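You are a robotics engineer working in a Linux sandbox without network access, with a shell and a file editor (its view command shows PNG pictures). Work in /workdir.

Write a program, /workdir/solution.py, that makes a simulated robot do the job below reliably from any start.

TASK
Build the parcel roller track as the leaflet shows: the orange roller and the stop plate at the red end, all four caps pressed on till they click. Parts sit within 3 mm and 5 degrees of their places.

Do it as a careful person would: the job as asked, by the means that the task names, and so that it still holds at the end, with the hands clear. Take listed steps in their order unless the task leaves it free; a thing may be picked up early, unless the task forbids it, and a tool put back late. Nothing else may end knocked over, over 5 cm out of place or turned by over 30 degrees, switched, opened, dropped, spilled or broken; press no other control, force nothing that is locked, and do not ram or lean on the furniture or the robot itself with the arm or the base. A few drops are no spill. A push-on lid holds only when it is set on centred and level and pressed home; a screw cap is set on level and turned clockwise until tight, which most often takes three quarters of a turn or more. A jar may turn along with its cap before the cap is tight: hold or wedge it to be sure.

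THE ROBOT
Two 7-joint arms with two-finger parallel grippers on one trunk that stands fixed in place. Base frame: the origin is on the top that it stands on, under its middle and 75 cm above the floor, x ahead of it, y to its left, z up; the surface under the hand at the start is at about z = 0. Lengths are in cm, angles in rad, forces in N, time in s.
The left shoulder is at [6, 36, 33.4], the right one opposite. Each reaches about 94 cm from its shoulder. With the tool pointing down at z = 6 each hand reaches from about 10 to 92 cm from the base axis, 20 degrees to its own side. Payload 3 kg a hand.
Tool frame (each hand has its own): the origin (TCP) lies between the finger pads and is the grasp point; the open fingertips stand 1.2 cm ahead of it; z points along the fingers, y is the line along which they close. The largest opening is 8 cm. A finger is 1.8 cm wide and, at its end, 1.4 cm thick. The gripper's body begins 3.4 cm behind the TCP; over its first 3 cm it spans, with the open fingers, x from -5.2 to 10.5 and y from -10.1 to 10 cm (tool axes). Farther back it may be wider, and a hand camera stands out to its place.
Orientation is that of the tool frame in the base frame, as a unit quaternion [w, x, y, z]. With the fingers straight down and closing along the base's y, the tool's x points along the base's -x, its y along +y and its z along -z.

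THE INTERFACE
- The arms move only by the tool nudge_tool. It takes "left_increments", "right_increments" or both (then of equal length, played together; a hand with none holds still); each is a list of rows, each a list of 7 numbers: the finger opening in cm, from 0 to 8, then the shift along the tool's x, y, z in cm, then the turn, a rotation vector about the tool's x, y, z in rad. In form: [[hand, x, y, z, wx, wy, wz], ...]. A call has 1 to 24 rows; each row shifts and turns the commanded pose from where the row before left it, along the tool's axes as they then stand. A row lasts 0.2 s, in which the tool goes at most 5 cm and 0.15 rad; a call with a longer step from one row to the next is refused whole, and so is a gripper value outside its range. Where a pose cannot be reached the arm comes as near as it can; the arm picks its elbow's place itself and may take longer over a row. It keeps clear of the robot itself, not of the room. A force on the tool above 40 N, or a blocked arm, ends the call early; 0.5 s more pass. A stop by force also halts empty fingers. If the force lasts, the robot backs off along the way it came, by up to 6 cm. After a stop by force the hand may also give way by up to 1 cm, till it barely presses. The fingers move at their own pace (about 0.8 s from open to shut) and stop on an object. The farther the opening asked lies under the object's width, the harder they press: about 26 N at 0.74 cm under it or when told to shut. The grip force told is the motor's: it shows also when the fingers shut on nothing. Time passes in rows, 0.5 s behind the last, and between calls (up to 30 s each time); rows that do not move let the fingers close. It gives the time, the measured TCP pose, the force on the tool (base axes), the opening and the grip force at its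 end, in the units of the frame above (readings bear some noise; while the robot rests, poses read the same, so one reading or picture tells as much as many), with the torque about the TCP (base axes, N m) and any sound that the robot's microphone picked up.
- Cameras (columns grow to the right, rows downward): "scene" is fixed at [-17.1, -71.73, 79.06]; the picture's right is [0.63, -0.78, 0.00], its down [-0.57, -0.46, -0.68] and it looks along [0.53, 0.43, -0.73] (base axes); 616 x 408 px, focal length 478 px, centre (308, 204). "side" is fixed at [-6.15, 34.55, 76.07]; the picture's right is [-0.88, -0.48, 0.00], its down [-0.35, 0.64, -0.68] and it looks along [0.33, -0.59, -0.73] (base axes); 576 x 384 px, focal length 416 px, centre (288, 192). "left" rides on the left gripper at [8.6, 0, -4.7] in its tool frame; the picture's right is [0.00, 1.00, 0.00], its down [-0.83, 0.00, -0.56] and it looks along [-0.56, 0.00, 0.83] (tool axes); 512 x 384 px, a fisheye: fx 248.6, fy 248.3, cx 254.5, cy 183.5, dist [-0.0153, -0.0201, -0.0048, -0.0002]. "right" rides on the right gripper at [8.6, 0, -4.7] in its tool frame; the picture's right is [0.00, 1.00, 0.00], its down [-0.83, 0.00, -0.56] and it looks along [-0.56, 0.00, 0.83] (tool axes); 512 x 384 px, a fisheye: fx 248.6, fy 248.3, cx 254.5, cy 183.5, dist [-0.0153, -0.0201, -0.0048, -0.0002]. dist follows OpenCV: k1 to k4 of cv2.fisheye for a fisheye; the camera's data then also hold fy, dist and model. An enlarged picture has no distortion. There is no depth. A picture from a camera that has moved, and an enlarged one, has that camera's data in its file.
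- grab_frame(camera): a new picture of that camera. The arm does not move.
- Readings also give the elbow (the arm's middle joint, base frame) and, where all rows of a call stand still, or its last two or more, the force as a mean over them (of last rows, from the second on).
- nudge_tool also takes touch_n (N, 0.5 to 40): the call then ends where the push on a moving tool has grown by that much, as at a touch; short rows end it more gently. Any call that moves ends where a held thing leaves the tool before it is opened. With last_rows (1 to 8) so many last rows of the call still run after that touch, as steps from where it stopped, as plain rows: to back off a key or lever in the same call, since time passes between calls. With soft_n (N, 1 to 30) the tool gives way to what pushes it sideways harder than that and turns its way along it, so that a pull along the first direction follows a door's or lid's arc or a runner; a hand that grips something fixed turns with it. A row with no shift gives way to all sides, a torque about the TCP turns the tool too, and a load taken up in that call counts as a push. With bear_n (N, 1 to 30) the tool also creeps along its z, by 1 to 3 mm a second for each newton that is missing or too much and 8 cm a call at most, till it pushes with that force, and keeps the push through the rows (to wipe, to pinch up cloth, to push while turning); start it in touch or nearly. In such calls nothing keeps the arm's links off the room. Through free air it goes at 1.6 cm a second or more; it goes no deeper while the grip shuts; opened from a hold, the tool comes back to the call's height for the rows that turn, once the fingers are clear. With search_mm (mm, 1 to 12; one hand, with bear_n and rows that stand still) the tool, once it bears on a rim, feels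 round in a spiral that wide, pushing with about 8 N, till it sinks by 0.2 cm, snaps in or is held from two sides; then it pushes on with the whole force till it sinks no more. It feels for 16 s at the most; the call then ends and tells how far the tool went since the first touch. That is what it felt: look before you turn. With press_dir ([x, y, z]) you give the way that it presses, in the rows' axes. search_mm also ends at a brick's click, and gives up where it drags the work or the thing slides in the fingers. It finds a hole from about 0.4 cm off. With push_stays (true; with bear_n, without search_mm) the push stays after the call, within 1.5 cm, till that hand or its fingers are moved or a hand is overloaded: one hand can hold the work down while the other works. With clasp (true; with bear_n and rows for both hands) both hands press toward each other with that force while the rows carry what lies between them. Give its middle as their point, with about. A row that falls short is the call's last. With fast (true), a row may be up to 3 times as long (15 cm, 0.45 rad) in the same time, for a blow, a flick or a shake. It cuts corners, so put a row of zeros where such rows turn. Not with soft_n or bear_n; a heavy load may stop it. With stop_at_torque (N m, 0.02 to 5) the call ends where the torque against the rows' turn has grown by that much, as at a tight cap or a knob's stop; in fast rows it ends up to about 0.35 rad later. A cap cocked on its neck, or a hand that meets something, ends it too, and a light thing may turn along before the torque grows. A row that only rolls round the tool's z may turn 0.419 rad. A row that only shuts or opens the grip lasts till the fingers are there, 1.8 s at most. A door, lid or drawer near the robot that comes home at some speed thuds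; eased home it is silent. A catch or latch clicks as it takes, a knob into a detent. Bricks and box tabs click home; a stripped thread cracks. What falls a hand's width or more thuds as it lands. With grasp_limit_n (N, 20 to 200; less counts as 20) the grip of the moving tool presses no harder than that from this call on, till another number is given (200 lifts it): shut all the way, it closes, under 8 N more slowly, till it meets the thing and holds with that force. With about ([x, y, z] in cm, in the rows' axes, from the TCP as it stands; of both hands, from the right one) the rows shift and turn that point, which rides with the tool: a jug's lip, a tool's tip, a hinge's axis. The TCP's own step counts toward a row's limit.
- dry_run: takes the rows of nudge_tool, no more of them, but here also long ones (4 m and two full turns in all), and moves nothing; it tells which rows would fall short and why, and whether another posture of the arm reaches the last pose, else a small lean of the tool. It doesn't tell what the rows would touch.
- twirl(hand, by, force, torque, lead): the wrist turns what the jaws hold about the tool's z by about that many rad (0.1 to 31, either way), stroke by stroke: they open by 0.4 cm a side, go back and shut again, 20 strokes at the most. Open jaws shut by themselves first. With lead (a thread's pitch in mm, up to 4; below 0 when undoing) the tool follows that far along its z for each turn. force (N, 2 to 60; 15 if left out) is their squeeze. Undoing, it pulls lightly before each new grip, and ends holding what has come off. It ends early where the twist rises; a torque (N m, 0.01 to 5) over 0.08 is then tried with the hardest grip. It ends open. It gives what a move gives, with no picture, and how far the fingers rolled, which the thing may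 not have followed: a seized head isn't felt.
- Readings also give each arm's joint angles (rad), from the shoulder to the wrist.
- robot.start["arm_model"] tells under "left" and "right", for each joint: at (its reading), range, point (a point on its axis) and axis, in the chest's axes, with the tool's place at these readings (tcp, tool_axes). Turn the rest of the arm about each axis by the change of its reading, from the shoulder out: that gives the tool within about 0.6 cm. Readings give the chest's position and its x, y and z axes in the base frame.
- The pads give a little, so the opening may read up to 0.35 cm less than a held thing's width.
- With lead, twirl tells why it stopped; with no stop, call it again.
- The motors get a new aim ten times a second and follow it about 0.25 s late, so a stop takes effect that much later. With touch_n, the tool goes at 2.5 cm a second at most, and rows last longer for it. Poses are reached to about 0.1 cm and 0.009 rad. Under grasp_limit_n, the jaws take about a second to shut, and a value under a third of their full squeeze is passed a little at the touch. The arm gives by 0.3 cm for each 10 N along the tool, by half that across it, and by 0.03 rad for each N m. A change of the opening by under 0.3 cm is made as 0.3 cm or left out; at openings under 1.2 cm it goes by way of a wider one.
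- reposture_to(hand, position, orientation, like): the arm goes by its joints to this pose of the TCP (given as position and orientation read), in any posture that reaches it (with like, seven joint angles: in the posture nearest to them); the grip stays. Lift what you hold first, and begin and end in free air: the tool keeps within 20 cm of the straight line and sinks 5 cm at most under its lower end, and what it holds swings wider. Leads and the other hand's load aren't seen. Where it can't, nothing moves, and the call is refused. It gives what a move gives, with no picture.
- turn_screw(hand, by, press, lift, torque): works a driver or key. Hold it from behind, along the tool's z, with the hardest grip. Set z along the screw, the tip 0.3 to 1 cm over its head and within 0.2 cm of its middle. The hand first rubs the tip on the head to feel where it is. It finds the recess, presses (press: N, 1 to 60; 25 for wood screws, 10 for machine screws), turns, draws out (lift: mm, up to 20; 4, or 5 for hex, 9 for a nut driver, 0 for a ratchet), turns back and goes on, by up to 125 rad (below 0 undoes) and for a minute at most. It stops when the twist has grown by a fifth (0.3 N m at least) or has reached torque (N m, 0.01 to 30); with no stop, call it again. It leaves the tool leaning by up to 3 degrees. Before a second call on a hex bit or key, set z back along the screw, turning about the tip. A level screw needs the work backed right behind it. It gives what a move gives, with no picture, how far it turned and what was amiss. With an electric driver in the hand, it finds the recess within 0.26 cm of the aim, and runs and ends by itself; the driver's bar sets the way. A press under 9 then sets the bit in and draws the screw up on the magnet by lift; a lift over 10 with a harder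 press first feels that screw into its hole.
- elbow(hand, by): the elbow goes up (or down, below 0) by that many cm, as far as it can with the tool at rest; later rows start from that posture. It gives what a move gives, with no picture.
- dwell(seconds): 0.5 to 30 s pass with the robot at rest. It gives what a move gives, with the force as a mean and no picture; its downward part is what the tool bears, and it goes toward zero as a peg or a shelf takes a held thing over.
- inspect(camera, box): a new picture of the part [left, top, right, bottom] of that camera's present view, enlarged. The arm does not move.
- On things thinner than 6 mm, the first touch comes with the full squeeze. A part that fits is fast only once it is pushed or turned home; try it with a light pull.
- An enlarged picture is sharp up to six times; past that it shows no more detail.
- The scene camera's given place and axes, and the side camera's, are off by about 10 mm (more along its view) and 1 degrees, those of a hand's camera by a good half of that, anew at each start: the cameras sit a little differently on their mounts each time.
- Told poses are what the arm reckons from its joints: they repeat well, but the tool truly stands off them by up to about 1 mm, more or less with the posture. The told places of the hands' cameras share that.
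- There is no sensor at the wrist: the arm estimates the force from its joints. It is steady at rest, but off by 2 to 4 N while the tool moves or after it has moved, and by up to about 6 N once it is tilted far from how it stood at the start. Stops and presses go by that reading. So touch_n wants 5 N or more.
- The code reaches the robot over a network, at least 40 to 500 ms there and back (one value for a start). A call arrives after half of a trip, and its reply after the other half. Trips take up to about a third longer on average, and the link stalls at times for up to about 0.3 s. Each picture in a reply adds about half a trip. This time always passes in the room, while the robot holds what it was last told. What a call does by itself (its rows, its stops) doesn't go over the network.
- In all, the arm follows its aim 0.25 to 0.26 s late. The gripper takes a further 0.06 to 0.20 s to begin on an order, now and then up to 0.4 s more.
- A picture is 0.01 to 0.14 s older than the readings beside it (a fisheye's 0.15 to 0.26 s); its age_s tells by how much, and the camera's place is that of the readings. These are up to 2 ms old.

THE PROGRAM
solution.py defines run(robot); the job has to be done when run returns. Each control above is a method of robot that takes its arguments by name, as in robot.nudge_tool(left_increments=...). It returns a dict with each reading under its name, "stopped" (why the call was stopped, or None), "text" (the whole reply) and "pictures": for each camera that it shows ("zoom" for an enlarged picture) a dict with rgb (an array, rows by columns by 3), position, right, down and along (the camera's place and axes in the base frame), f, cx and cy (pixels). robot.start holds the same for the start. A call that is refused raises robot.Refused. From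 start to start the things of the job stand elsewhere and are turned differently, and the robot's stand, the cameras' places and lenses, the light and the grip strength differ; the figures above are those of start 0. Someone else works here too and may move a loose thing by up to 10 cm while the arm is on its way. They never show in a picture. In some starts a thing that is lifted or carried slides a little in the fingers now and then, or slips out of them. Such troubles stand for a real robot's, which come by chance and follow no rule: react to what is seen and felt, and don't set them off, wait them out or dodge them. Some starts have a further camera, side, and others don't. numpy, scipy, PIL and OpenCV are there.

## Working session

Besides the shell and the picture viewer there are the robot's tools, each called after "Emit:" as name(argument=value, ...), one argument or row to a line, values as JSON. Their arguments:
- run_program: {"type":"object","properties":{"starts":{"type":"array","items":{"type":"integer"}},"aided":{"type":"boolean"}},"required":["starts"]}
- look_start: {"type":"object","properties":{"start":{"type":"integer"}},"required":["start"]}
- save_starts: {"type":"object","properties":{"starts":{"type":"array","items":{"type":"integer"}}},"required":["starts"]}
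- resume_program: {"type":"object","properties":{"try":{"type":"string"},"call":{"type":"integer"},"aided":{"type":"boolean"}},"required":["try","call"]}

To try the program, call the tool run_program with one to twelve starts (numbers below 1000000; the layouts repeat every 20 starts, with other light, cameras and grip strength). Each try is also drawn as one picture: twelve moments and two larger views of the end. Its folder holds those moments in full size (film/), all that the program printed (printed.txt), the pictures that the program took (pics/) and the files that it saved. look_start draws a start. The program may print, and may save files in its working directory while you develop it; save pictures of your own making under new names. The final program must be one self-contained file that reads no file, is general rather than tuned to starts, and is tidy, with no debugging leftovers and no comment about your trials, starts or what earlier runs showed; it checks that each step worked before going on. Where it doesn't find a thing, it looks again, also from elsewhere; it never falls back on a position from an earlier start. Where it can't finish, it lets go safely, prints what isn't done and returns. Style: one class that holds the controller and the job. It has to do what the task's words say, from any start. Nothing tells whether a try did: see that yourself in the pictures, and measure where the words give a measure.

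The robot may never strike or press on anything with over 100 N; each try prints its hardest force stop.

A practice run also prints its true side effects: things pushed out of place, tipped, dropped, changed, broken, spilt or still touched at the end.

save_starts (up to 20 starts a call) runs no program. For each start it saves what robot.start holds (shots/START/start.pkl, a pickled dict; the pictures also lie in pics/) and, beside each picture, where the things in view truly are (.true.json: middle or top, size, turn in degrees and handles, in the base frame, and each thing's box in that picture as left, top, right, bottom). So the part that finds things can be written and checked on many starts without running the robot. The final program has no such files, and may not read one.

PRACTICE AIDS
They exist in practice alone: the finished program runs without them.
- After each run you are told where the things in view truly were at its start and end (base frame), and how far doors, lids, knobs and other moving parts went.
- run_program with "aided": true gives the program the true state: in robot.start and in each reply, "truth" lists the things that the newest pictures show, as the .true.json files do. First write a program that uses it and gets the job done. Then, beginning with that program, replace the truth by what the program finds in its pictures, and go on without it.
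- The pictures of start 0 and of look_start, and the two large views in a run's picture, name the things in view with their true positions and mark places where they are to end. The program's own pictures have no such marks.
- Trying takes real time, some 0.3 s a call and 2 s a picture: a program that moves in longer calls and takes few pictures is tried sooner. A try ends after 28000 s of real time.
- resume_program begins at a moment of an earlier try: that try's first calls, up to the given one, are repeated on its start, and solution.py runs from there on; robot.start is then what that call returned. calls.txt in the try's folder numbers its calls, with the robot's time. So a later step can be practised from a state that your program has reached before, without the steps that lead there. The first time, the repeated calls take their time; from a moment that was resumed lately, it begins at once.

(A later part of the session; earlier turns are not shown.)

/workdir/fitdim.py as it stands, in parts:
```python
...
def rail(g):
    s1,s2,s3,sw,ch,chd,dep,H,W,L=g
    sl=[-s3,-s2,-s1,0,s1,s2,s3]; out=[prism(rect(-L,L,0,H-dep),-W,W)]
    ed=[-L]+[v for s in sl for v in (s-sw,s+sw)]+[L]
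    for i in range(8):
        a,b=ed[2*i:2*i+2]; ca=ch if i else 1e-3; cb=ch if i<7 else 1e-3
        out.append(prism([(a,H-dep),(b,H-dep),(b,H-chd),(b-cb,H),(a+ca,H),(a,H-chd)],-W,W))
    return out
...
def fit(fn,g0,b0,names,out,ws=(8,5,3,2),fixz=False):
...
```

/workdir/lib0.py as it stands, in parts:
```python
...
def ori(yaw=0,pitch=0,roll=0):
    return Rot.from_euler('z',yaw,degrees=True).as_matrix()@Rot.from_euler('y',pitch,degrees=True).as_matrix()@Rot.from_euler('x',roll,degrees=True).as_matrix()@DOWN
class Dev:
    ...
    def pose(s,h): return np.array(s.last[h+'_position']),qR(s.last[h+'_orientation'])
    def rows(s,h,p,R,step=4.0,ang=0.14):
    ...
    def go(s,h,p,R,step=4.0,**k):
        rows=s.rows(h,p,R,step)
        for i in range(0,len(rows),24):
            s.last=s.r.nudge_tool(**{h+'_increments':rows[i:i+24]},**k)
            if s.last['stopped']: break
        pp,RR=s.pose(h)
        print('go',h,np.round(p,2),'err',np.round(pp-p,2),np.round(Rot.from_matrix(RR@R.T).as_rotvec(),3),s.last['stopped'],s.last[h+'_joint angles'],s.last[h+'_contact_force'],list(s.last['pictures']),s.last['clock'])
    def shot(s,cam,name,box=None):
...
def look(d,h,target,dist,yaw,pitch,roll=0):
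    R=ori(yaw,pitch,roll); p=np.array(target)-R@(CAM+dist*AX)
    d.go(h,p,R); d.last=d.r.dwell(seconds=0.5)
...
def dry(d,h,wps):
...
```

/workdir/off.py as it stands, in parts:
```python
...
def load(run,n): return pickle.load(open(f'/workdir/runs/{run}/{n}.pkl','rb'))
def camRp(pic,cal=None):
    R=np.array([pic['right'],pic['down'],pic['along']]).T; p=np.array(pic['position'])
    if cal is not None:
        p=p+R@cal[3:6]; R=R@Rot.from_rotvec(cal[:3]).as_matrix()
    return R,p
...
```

View /workdir/v/a.png

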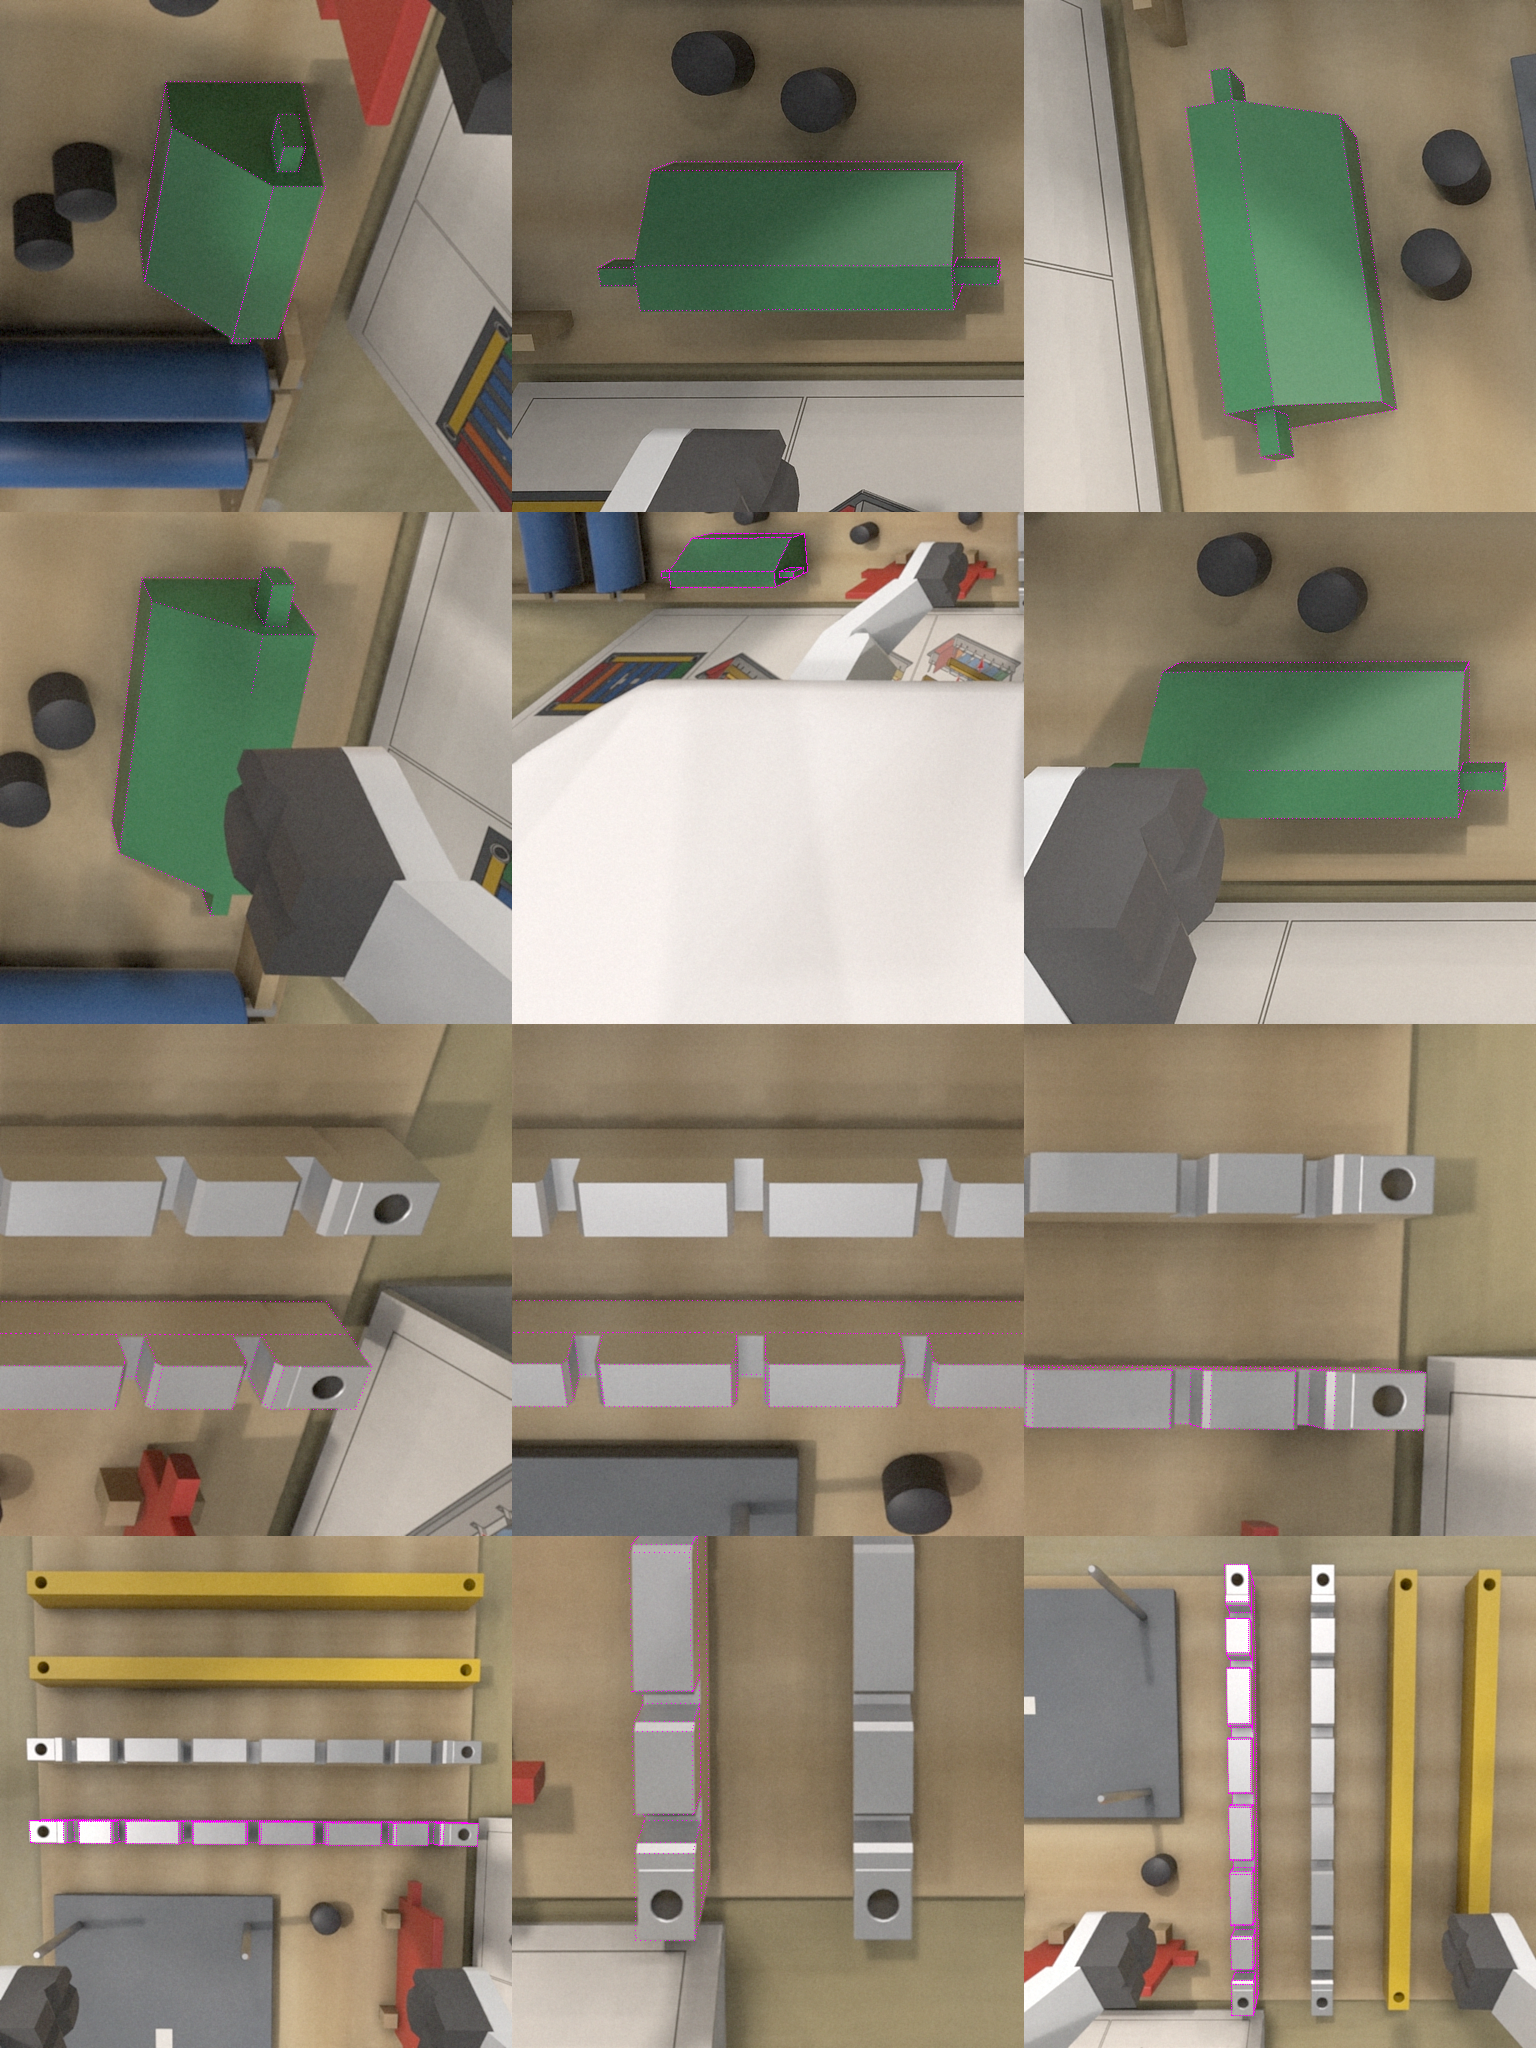

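```bash
cd /workdir && python3 -c "
from off import *
import glob
np.set_printoptions(precision=3,suppress=True,linewidth=150)
for r,n,h in [('004_start0',n,'left') for n in ('rails','railz0','railz1','barz','rails2','railz2')]+[('006_start0',n,'left') for n in ('lf5','lrail5','lrailend5')]+[('004_start0',n,'right') for n in ('base','ramp','rollz')]:
    pic=load(r,n)
    p,R=pic[h+'_pose']; Rc,pc=camRp(pic)
    M=np.array([[0,1,0],[-0.8271,0,-0.5620],[-0.5620,0,0.8271]]).T
    Rt=Rc@M.T
    print(n,p,pc-p-Rt@[8.6,0,-4.75],Rot.from_matrix(Rt@R.T).as_rotvec()*1000,pic['f'],pic['cx'],pic['cy'])
"
cat > fd3.py <<'EOF'
from fitdim import *
r='006_start0';q='004_start0'
g=[4.3,8.6,11.6,.38,.11,.28,1.3,2.8,.7,14.3]
def rl(_): return rail(g)
for n in [(q,'railz0'),(q,'railz1'),(q,'railz2'),(q,'railz3'),(r,'lrailend4'),(r,'lrail4'),(r,'lrailend5'),(r,'lrail5'),(r,'lrailend1'),(r,'lrail1')]:
    print(n,end=' ');fit(rl,[0],[29.7,-4,.6,0],[n]*6,'t',ws=(14,8,4,2))
EOF
python3 fd3.py
```

```text
rails [38.03  4.09 18.08] [-0.038  0.029 -0.   ] [ 1.402 -1.316  0.145] 248.6 254.5 183.5
railz0 [38.03  4.09 18.08] [-0.039  0.029 -0.011] [ 1.452 -1.219  0.145] 1143.6 537.1 133.8
railz1 [38.03  4.09 18.08] [-0.039  0.03  -0.011] [ 1.55  -1.219  0.158] 822.0 502.7 566.3
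barz [38.03  4.09 18.08] [-0.04   0.03  -0.011] [ 1.611 -1.122  0.121] 1163.7 12.0 133.0
rails2 [29.96  4.04 17.9 ] [-0.078 -0.055  0.003] [-1.081  0.407  1.335] 248.6 254.5 183.5
railz2 [29.96  4.04 17.9 ] [-0.077 -0.056  0.013] [-1.165  0.316  1.412] 1033.9 -187.0 253.3
lf5 [32.75  0.04 18.56] [-0.047 -0.036  0.006] [ 1.016 -0.103 -0.237] 248.6 254.5 183.5
lrail5 [32.75  0.04 18.56] [-0.046 -0.036  0.006] [ 1.016 -0.152 -0.238] 388.1 284.5 261.7
lrailend5 [32.75  0.04 18.56] [-0.046 -0.036  0.006] [ 0.966 -0.152 -0.288] 1063.5 334.3 -193.0
base [ 38.03 -23.95  17.96] [-0.015 -0.134 -0.011] [-0.394  0.676  0.216] 248.6 254.5 183.5
ramp [ 38.03 -23.95  17.96] [-0.013 -0.133 -0.001] [-0.404 -0.853  0.309] 711.5 562.2 193.3
rollz [ 38.05 -51.92  16.07] [ 0.032 -0.101 -0.019] [ 1.006 -1.955 -6.404] 1086.0 253.1 645.7
('004_start0', 'railz0') t [29.72  -3.952  0.556 -0.004] [-0.] [ 0.02   0.048 -0.044] 0.3744677167251709
('004_start0', 'railz1') t [29.729 -3.974  0.522 -0.002] [0.] [ 0.029  0.026 -0.079] 0.46707456035027856
('004_start0', 'railz2') t [29.722 -4.079  0.508 -0.002] [-0.] [ 0.022 -0.079 -0.091] 0.3416475998587192
('004_start0', 'railz3') t [29.705 -4.064  0.536 -0.001] [-0.] [ 0.005 -0.064 -0.064] 0.29693698115925726
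('006_start0', 'lrailend4') t [29.717 -4.009  0.536 -0.002] [-0.] [ 0.017 -0.009 -0.064] 0.28313295474907624
('006_start0', 'lrail4') t [29.705 -4.005  0.535 -0.001] [-0.] [ 0.005 -0.005 -0.065] 0.26967431159611216
('006_start0', 'lrailend5') t [29.711 -3.983  0.564 -0.003] [-0.] [ 0.011  0.018 -0.036] 0.23685552750731087
('006_start0', 'lrail5') t [29.722 -3.999  0.531 -0.002] [-0.] [ 0.022  0.001 -0.069] 0.2743583905185468
('006_start0', 'lrailend1') t [29.71  -4.005  0.552 -0.003] [-0.] [ 0.01  -0.005 -0.048] 0.22393977004090404
('006_start0', 'lrail1') t [29.705 -3.997  0.531 -0.003] [0.] [ 0.005  0.003 -0.069] 0.2652037617309556
```

```bash
cd /workdir && cat lib0.py > solution.py; cat >> solution.py <<'EOF'
def run(robot):
    d=Dev(robot)
    d.go('left',[40,20,35],ori(0))
    d.go('left',[25,60,35],ori(45))
    look(d,'right',[30,-24,1],30,0,34)
    r=d.shot('right','a')
    for t in r['truth']['things'] if isinstance(r['truth'],dict) else r['truth']:
        if 'track' in t['name']: print(t)
    d.go('right',[30,-15,14],ori(90,30))
    def show(tag,p,R):
        pp,RR=d.pose('right'); print(tag,np.round(pp-p,3),np.round(Rot.from_matrix(RR@R.T).as_rotvec()*1000,1),d.last['right_contact_force'])
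    for P in ([29.5,-24,11],[17.7,-24,11]):
        R=ori(90,30); d.go('right',P,R)
        for k in range(2):
            d.last=robot.nudge_tool(right_increments=[[8,0,0,0,0,0,0]]); show('zero',P,R)
        d.last=robot.dwell(seconds=1); show('dwell',P,R)
        for k in range(4):
            d.last=robot.nudge_tool(right_increments=d.rows('right',P,R)); show('corr',P,R)
        for k in range(4):
            d.last=robot.nudge_tool(right_increments=[[8,0,.03,0,0,0,.002]]); show('step',P,R)
        for k in range(4):
            d.last=robot.nudge_tool(right_increments=[[8,0,-.03,0,0,0,-.002]]); show('back',P,R)
    d.go('right',[29.5,-20,12],ori(90,30))
    for y in (-22,-24,-27):
      for pit in (10,20,25,30):
        r=dry(d,'right',[((29.5,y,10),ori(90,pit)),((17.7,y,10),ori(90,pit)),((17.7,y,3),ori(90,pit))]); print('rail',y,pit,r['text'][:200])
    for P,yaw in [((29.8,-4,2.2),0),((40,15,2.2),0),((46,22,2.2),0),((40,15,2.2),180),((46,22,2.2),180),((20,0,2.2),0)]:
        r=dry(d,'right',[((30,-5,14),ori((90+yaw)/2,30)),((P[0],P[1],12),ori(yaw,30)),(P,ori(yaw,30))]); print('pick',P,yaw,r['text'][:200])
    d.go('right',[29.5,-24,14],ori(0,30))
    for P,yaw,pit in [((17.7,-37.5,7.5),y,p) for y in (-30,-15,0,15) for p in (35,40,45)]+[((17.7,-10.5,7.5),y,p) for y in (0,45) for p in (0,20,30)]+[((23.6,-35.6,6.8),0,p) for p in (25,30,35)]+[((23.6,-32.6,3.2),0,p) for p in (22,26,30)]:
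        r=dry(d,'right',[((P[0]+6,P[1],P[2]+6),ori(yaw,pit)),((P[0],P[1],P[2]+5),ori(yaw,pit)),(P,ori(yaw,pit))]); print('put',P,yaw,pit,r['text'][:200])
EOF
```

```text
(no output)
```

Emit:
run_program(
  starts=[0],
  aided=true,
)

```text
start 0: the program ran to its end; ended at 54 s after 82 calls; force stops 0; side effects: none; picture: runs/007_start0/film.png
truly, at the start (base frame, cm): slotted rail middle [29.8, -4.0, 2.0], turned 0.0 degrees; yellow guide bar middle [29.8, 6.4, 1.7], turned 0.0 degrees; slotted rail middle [29.8, 1.2, 2.0], turned 0.0 degrees; yellow guide bar middle [29.8, 11.6, 1.7], turned 0.0 degrees; blue roller middle [22.4, -45.6, 2.1], turned -90.0 degrees; blue roller middle [22.4, -58.6, 2.1], turned -90.0 degrees; blue roller middle [37.2, -45.6, 2.1], turned -90.0 degrees; blue roller middle [37.2, -52.1, 2.1], turned -90.0 degrees; orange brake roller middle [22.4, -52.1, 2.1], turned -90.0 degrees; red stop plate middle [40.3, -13.5, 3.9], turned 0.0 degrees; green ramp middle [39.2, -33.0, 2.2], turned 0.0 degrees; push cap middle [34.8, -10.0, 1.5], turned -90.0 degrees; push cap middle [36.8, -21.0, 1.5], turned 55.0 degrees; push cap middle [34.8, -32.5, 1.5], turned -90.0 degrees; push cap middle [33.6, -35.8, 1.5], turned 94.0 degrees; track leaflet middle [55.2, -24.0, 13.3], turned -90.0 degrees
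truly, at the end (base frame, cm): slotted rail middle [29.8, -4.0, 2.0], turned 0.0 degrees; yellow guide bar middle [29.8, 6.4, 1.7], turned 0.0 degrees; slotted rail middle [29.8, 1.2, 2.0], turned 0.0 degrees; yellow guide bar middle [29.8, 11.6, 1.7], turned 0.0 degrees; blue roller middle [22.4, -45.6, 2.1], turned -90.0 degrees; blue roller middle [22.4, -58.6, 2.1], turned -90.0 degrees; blue roller middle [37.2, -45.6, 2.1], turned -90.0 degrees; blue roller middle [37.2, -52.1, 2.1], turned -90.0 degrees; orange brake roller middle [22.4, -52.1, 2.1], turned -90.0 degrees; red stop plate middle [40.3, -13.5, 3.9], turned 0.0 degrees; green ramp middle [39.2, -33.0, 2.2], turned 0.0 degrees; push cap middle [34.8, -10.0, 1.5], turned -90.0 degrees; push cap middle [36.8, -21.0, 1.5], turned 55.0 degrees; push cap middle [34.8, -32.5, 1.5], turned -90.0 degrees; push cap middle [33.6, -35.8, 1.5], turned 94.0 degrees; track board middle [29.8, -24.0, 1.3], turned -90.0 degrees
he robot's body; short by 0.4 cm and 0.0 rad; no clear posture reaches the last pose from here; it does with the tool turned by [-0.17
put (17.7, -37.5, 7.5) -30 45 right hand would fall short: row 2, 3 (row 2: the arm would meet the robot's body; short by 0.5 cm and 0.0 rad; no clear posture reaches the last pose from here; it does with the tool turned by [-0.15
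put (17.7, -37.5, 7.5) -15 35 right hand would fall short: row 2, 3 (row 2: the arm would meet the robot's body; short by 1.6 cm and 0.0 rad; no clear posture reaches the last pose from here; it does with the tool turned by [-0.10
put (17.7, -37.5, 7.5) -15 40 every row is in reach
put (17.7, -37.5, 7.5) -15 45 every row is in reach
put (17.7, -37.5, 7.5) 0 35 right hand would fall short: row 2, 3 (row 2: the arm would meet the robot's body; short by 2.3 cm and 0.0 rad; no clear posture reaches the last pose from here; it does with the tool turned by [0.0, 
put (17.7, -37.5, 7.5) 0 40 right hand would fall short: row 2 (row 2: the arm would meet the robot's body; short by 0.5 cm and 0.0 rad; no clear posture reaches the last pose from here; it does with the tool turned by [0.0, 0.2
put (17.7, -37.5, 7.5) 0 45 every row is in reach
put (17.7, -37.5, 7.5) 15 35 right hand would fall short: row 2, 3 (row 2: the arm would meet the robot's body; short by 3.2 cm and 0.0 rad; no clear posture reaches the last pose from here; it does with the tool turned by [0.192
put (17.7, -37.5, 7.5) 15 40 right hand would fall short: row 2, 3 (row 2: the arm would meet the robot's body; short by 1.4 cm and 0.0 rad; no clear posture reaches the last pose from here; it does with the tool turned by [0.175
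put (17.7, -37.5, 7.5) 15 45 right hand would fall short: row 2, 3 (row 2: the arm would meet the robot's body; short by 1.0 cm and 0.0 rad; no clear posture reaches the last pose from here; it does with the tool turned by [0.157
put (17.7, -10.5, 7.5) 0 0 every row is in reach
put (17.7, -10.5, 7.5) 0 20 every row is in reach
put (17.7, -10.5, 7.5) 0 30 every row is in reach
put (17.7, -10.5, 7.5) 45 0 every row is in reach
put (17.7, -10.5, 7.5) 45 20 every row is in reach
put (17.7, -10.5, 7.5) 45 30 every row is in reach
put (23.6, -35.6, 6.8) 0 25 every row is in reach
put (23.6, -35.6, 6.8) 0 30 every row is in reach
put (23.6, -35.6, 6.8) 0 35 every row is in reach
put (23.6, -32.6, 3.2) 0 22 every row is in reach
put (23.6, -32.6, 3.2) 0 26 every row is in reach
put (23.6, -32.6, 3.2) 0 30 every row is in reach
```

```bash
cd /workdir && sed -e 's/hand would fall short://; s/no clear posture reaches the last pose from here/NOPOST/; s/every row is in reach/OK/; s/it does with the tool turned by/lean/' runs/007_start0/printed.txt | cut -c1-200
```

```text
go left [40 20 35] err [-0.07 -0.01 -0.05] [-0.004 -0.002  0.   ] None [0.485, -0.553, -0.04, 2.566, -0.021, 1.126, 0.459] [-1.5, 1.0, 0.1] [] 1.8
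go left [25 60 35] err [ 0.   -0.05  0.22] [0.002 0.001 0.   ] None [-0.199, -0.974, -0.578, 2.7, -0.483, 1.356, 0.346] [0.1, 1.6, 0.7] [] 4.6
go right [ 34.42 -24.    22.2 ] err [ 0.04 -0.12 -0.  ] [ 0.001 -0.003  0.002] None [0.127, -0.208, 0.169, 2.574, 0.195, 1.347, 0.182] [-0.7, 0.3, 0.5] [] 7.0
shot a (384, 512, 3) 248.6 None
{'name': 'track board', 'centre': [29.8, -24.0, 1.3], 'size': [86.0, 30.0, 2.6], 'yaw': -90.0, 'tilt': 0, 'foot_top_z': [0.0, 2.6]}
go right [ 30 -15  14] err [-0.01 -0.04  0.06] [-0.003  0.003  0.002] None [0.421, -0.08, 0.452, 2.707, -0.365, 0.955, -0.429] [-0.2, -0.7, 0.5] [] 11.5
go right [ 29.5 -24.   11. ] err [-0.04  0.15 -0.04] [ 0.004  0.    -0.004] None [0.318, -0.15, 0.358, 2.922, -0.513, 0.768, -0.459] [-1.6, 0.3, -0.5] [] 13.5
zero [-0.04  0.15 -0.04] [ 4.5  0.3 -4.5] [-1.6, 0.2, -0.4]
zero [-0.04  0.15 -0.04] [ 4.5  0.3 -4.5] [-1.6, 0.3, -0.4]
dwell [-0.04  0.15 -0.04] [ 4.5  0.3 -4.5] [-1.6, 0.2, -0.4]
corr [-0.02 -0.02 -0.03] [ 4.5  0.3 -4.5] [-1.1, -0.4, -0.3]
corr [0.   0.03 0.  ] [-8.9  1.5  5.5] [-1.3, 0.0, 0.1]
corr [0.01 0.03 0.01] [-3.1 -3.8 -3.4] [-1.1, -0.6, -0.3]
corr [0.02 0.01 0.01] [4.1 0.1 5.8] [-1.0, -1.3, -0.1]
step [ 0.03 -0.02 -0.02] [4.1 0.1 5.8] [-1.1, -1.5, 0.0]
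step [ 0.03 -0.02 -0.02] [4.1 0.1 5.8] [-1.2, -1.5, 0.0]
step [-0.02 -0.09 -0.03] [ 4.5  0.3 -4.5] [-1.2, -1.1, -0.2]
step [-0.11 -0.02 -0.03] [ 4.5  0.3 -4.5] [-0.6, -0.9, 0.2]
back [-0.11 -0.03 -0.03] [ 4.5  0.3 -4.5] [-0.5, -0.9, 0.2]
back [-0.05 -0.08 -0.02] [ 4.5  0.3 -4.5] [-0.6, -0.5, 0.5]
back [-0.06 -0.07 -0.02] [ 4.5  0.3 -4.5] [-0.6, -0.6, 0.4]
back [ 0.04 -0.02 -0.03] [ 4.5 -0.3  4.5] [-1.0, -0.5, 0.1]
go right [ 17.7 -24.   11. ] err [-0.01  0.03  0.02] [0.003 0.    0.001] None [0.14, -1.628, 1.761, 3.033, 1.257, 1.723, -1.377] [0.4, -0.3, -1.3] [] 30.3
zero [-0.02  0.01  0.04] [ 1.4  4.1 -1.1] [0.5, -0.1, -1.2]
zero [-0.02  0.    0.04] [ 1.4  4.1 -1.1] [0.5, -0.2, -1.3]
dwell [-0.02  0.    0.04] [ 1.4  4.1 -1.1] [0.5, -0.2, -1.3]
corr [-0.04  0.01  0.03] [-2.7 -3.5 -2. ] [0.5, -0.4, -1.6]
corr [-0.03 -0.01  0.03] [ 3.1  2.4 -2.1] [-0.2, -0.7, -2.1]
corr [ 0.07  0.05 -0.07] [-3.1 -1.6  4.8] [0.4, -0.6, -0.8]
corr [-0.02 -0.01  0.02] [-2.7 -1.3  6.2] [0.3, 0.0, -0.2]
step [-0.03 -0.01  0.01] [-1.3 -2.8 -5.1] [0.5, 0.4, -0.2]
step [-0.02 -0.02  0.02] [-1.3 -2.8 -5.1] [0.4, 0.4, -0.2]
step [-0.09 -0.09  0.02] [-1.3 -2.1 -2.4] [0.7, 0.0, -0.4]
step [-0.1  -0.09  0.01] [-1.3 -0.1 -5.8] [0.7, 0.0, -0.4]
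back [-0.1  -0.09  0.01] [-1.3 -0.1 -5.8] [0.7, 0.0, -0.4]
back [-0.1  -0.09  0.01] [-1.3 -0.1 -5.8] [0.8, 0.0, -0.4]
back [-0.02  0.01  0.  ] [-1.3  0.6 -3.1] [0.2, -0.4, -0.4]
back [-0.04 -0.01  0.  ] [-1.3 -2.8 -5.1] [1.0, -0.9, -0.2]
go right [ 29.5 -20.   12. ] err [-0.89 -0.35 -0.05] [ 0.001 -0.003  0.004] None [-0.457, -1.408, 1.682, 2.784, 1.086, 1.354, -1.557] [-1.6, -0.1, -1.8] [] 45.9
rail -22 10 right  row 2, 3 (row 2: joint 4 at its end (1 is at the shoulder); short by 7.0 cm and 0.0 rad; another posture of the arm reaches the last pose)
rail -22 20 right  row 2, 3 (row 2: joint 2, 4 at its end (1 is at the shoulder); short by 2.6 cm and 0.0 rad; another posture of the arm reaches the last pose)
rail -22 25 OK
rail -22 30 OK
rail -24 10 right  row 2, 3 (row 2: joint 4 at its end (1 is at the shoulder); short by 8.7 cm and 0.0 rad; another posture of the arm reaches the last pose)
rail -24 20 right  row 2, 3 (row 2: joint 4 at its end (1 is at the shoulder); short by 5.4 cm and 0.0 rad; another posture of the arm reaches the last pose)
rail -24 25 right  row 2, 3 (row 2: joint 2, 4 at its end (1 is at the shoulder); short by 2.5 cm and 0.0 rad; another posture of the arm reaches the last pose)
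rail -24 30 OK
rail -27 10 right  row 2, 3 (row 2: joint 4 at its end (1 is at the shoulder); short by 10.6 cm and 0.0 rad; NOPOST)
rail -27 20 right  row 2, 3 (row 2: joint 4 at its end (1 is at the shoulder); short by 8.4 cm and 0.0 rad; NOPOST; lean 
rail -27 25 right  row 2, 3 (row 2: joint 2, 4 at its end (1 is at the shoulder); short by 6.5 cm and 0.0 rad; NOPOST; it does with the tool turned 
rail -27 30 right  row 2, 3 (row 2: joint 2, 4 at its end (1 is at the shoulder); short by 4.0 cm and 0.0 rad; NOPOST; it does with the tool turned 
pick (29.8, -4, 2.2) 0 OK
pick (40, 15, 2.2) 0 OK
pick (46, 22, 2.2) 0 OK
pick (40, 15, 2.2) 180 OK
pick (46, 22, 2.2) 180 OK
pick (20, 0, 2.2) 0 OK
go right [ 29.5 -24.   14. ] err [-0.05  0.   -0.05] [ 0.001  0.005 -0.004] None [-0.988, -0.993, 1.477, 2.723, 0.983, 1.559, -0.447] [0.5, 0.7, -0.5] [] 51.6
put (17.7, -37.5, 7.5) -30 35 right  row 2, 3 (row 2: joint 2, 4 at its end (1 is at the shoulder); short by 0.4 cm and 0.0 rad; NOPOST; it does with the tool turned 
put (17.7, -37.5, 7.5) -30 40 right  row 2, 3 (row 2: the arm would meet the robot's body; short by 0.4 cm and 0.0 rad; NOPOST; lean [-0.17
put (17.7, -37.5, 7.5) -30 45 right  row 2, 3 (row 2: the arm would meet the robot's body; short by 0.5 cm and 0.0 rad; NOPOST; lean [-0.15
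put (17.7, -37.5, 7.5) -15 35 right  row 2, 3 (row 2: the arm would meet the robot's body; short by 1.6 cm and 0.0 rad; NOPOST; lean [-0.10
put (17.7, -37.5, 7.5) -15 40 OK
put (17.7, -37.5, 7.5) -15 45 OK
put (17.7, -37.5, 7.5) 0 35 right  row 2, 3 (row 2: the arm would meet the robot's body; short by 2.3 cm and 0.0 rad; NOPOST; lean [0.0, 
put (17.7, -37.5, 7.5) 0 40 right  row 2 (row 2: the arm would meet the robot's body; short by 0.5 cm and 0.0 rad; NOPOST; lean [0.0, 0.2
put (17.7, -37.5, 7.5) 0 45 OK
put (17.7, -37.5, 7.5) 15 35 right  row 2, 3 (row 2: the arm would meet the robot's body; short by 3.2 cm and 0.0 rad; NOPOST; lean [0.192
put (17.7, -37.5, 7.5) 15 40 right  row 2, 3 (row 2: the arm would meet the robot's body; short by 1.4 cm and 0.0 rad; NOPOST; lean [0.175
put (17.7, -37.5, 7.5) 15 45 right  row 2, 3 (row 2: the arm would meet the robot's body; short by 1.0 cm and 0.0 rad; NOPOST; lean [0.157
put (17.7, -10.5, 7.5) 0 0 OK
put (17.7, -10.5, 7.5) 0 20 OK
put (17.7, -10.5, 7.5) 0 30 OK
put (17.7, -10.5, 7.5) 45 0 OK
put (17.7, -10.5, 7.5) 45 20 OK
put (17.7, -10.5, 7.5) 45 30 OK
put (23.6, -35.6, 6.8) 0 25 OK
put (23.6, -35.6, 6.8) 0 30 OK
put (23.6, -35.6, 6.8) 0 35 OK
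put (23.6, -32.6, 3.2) 0 22 OK
put (23.6, -32.6, 3.2) 0 26 OK
put (23.6, -32.6, 3.2) 0 30 OK
```

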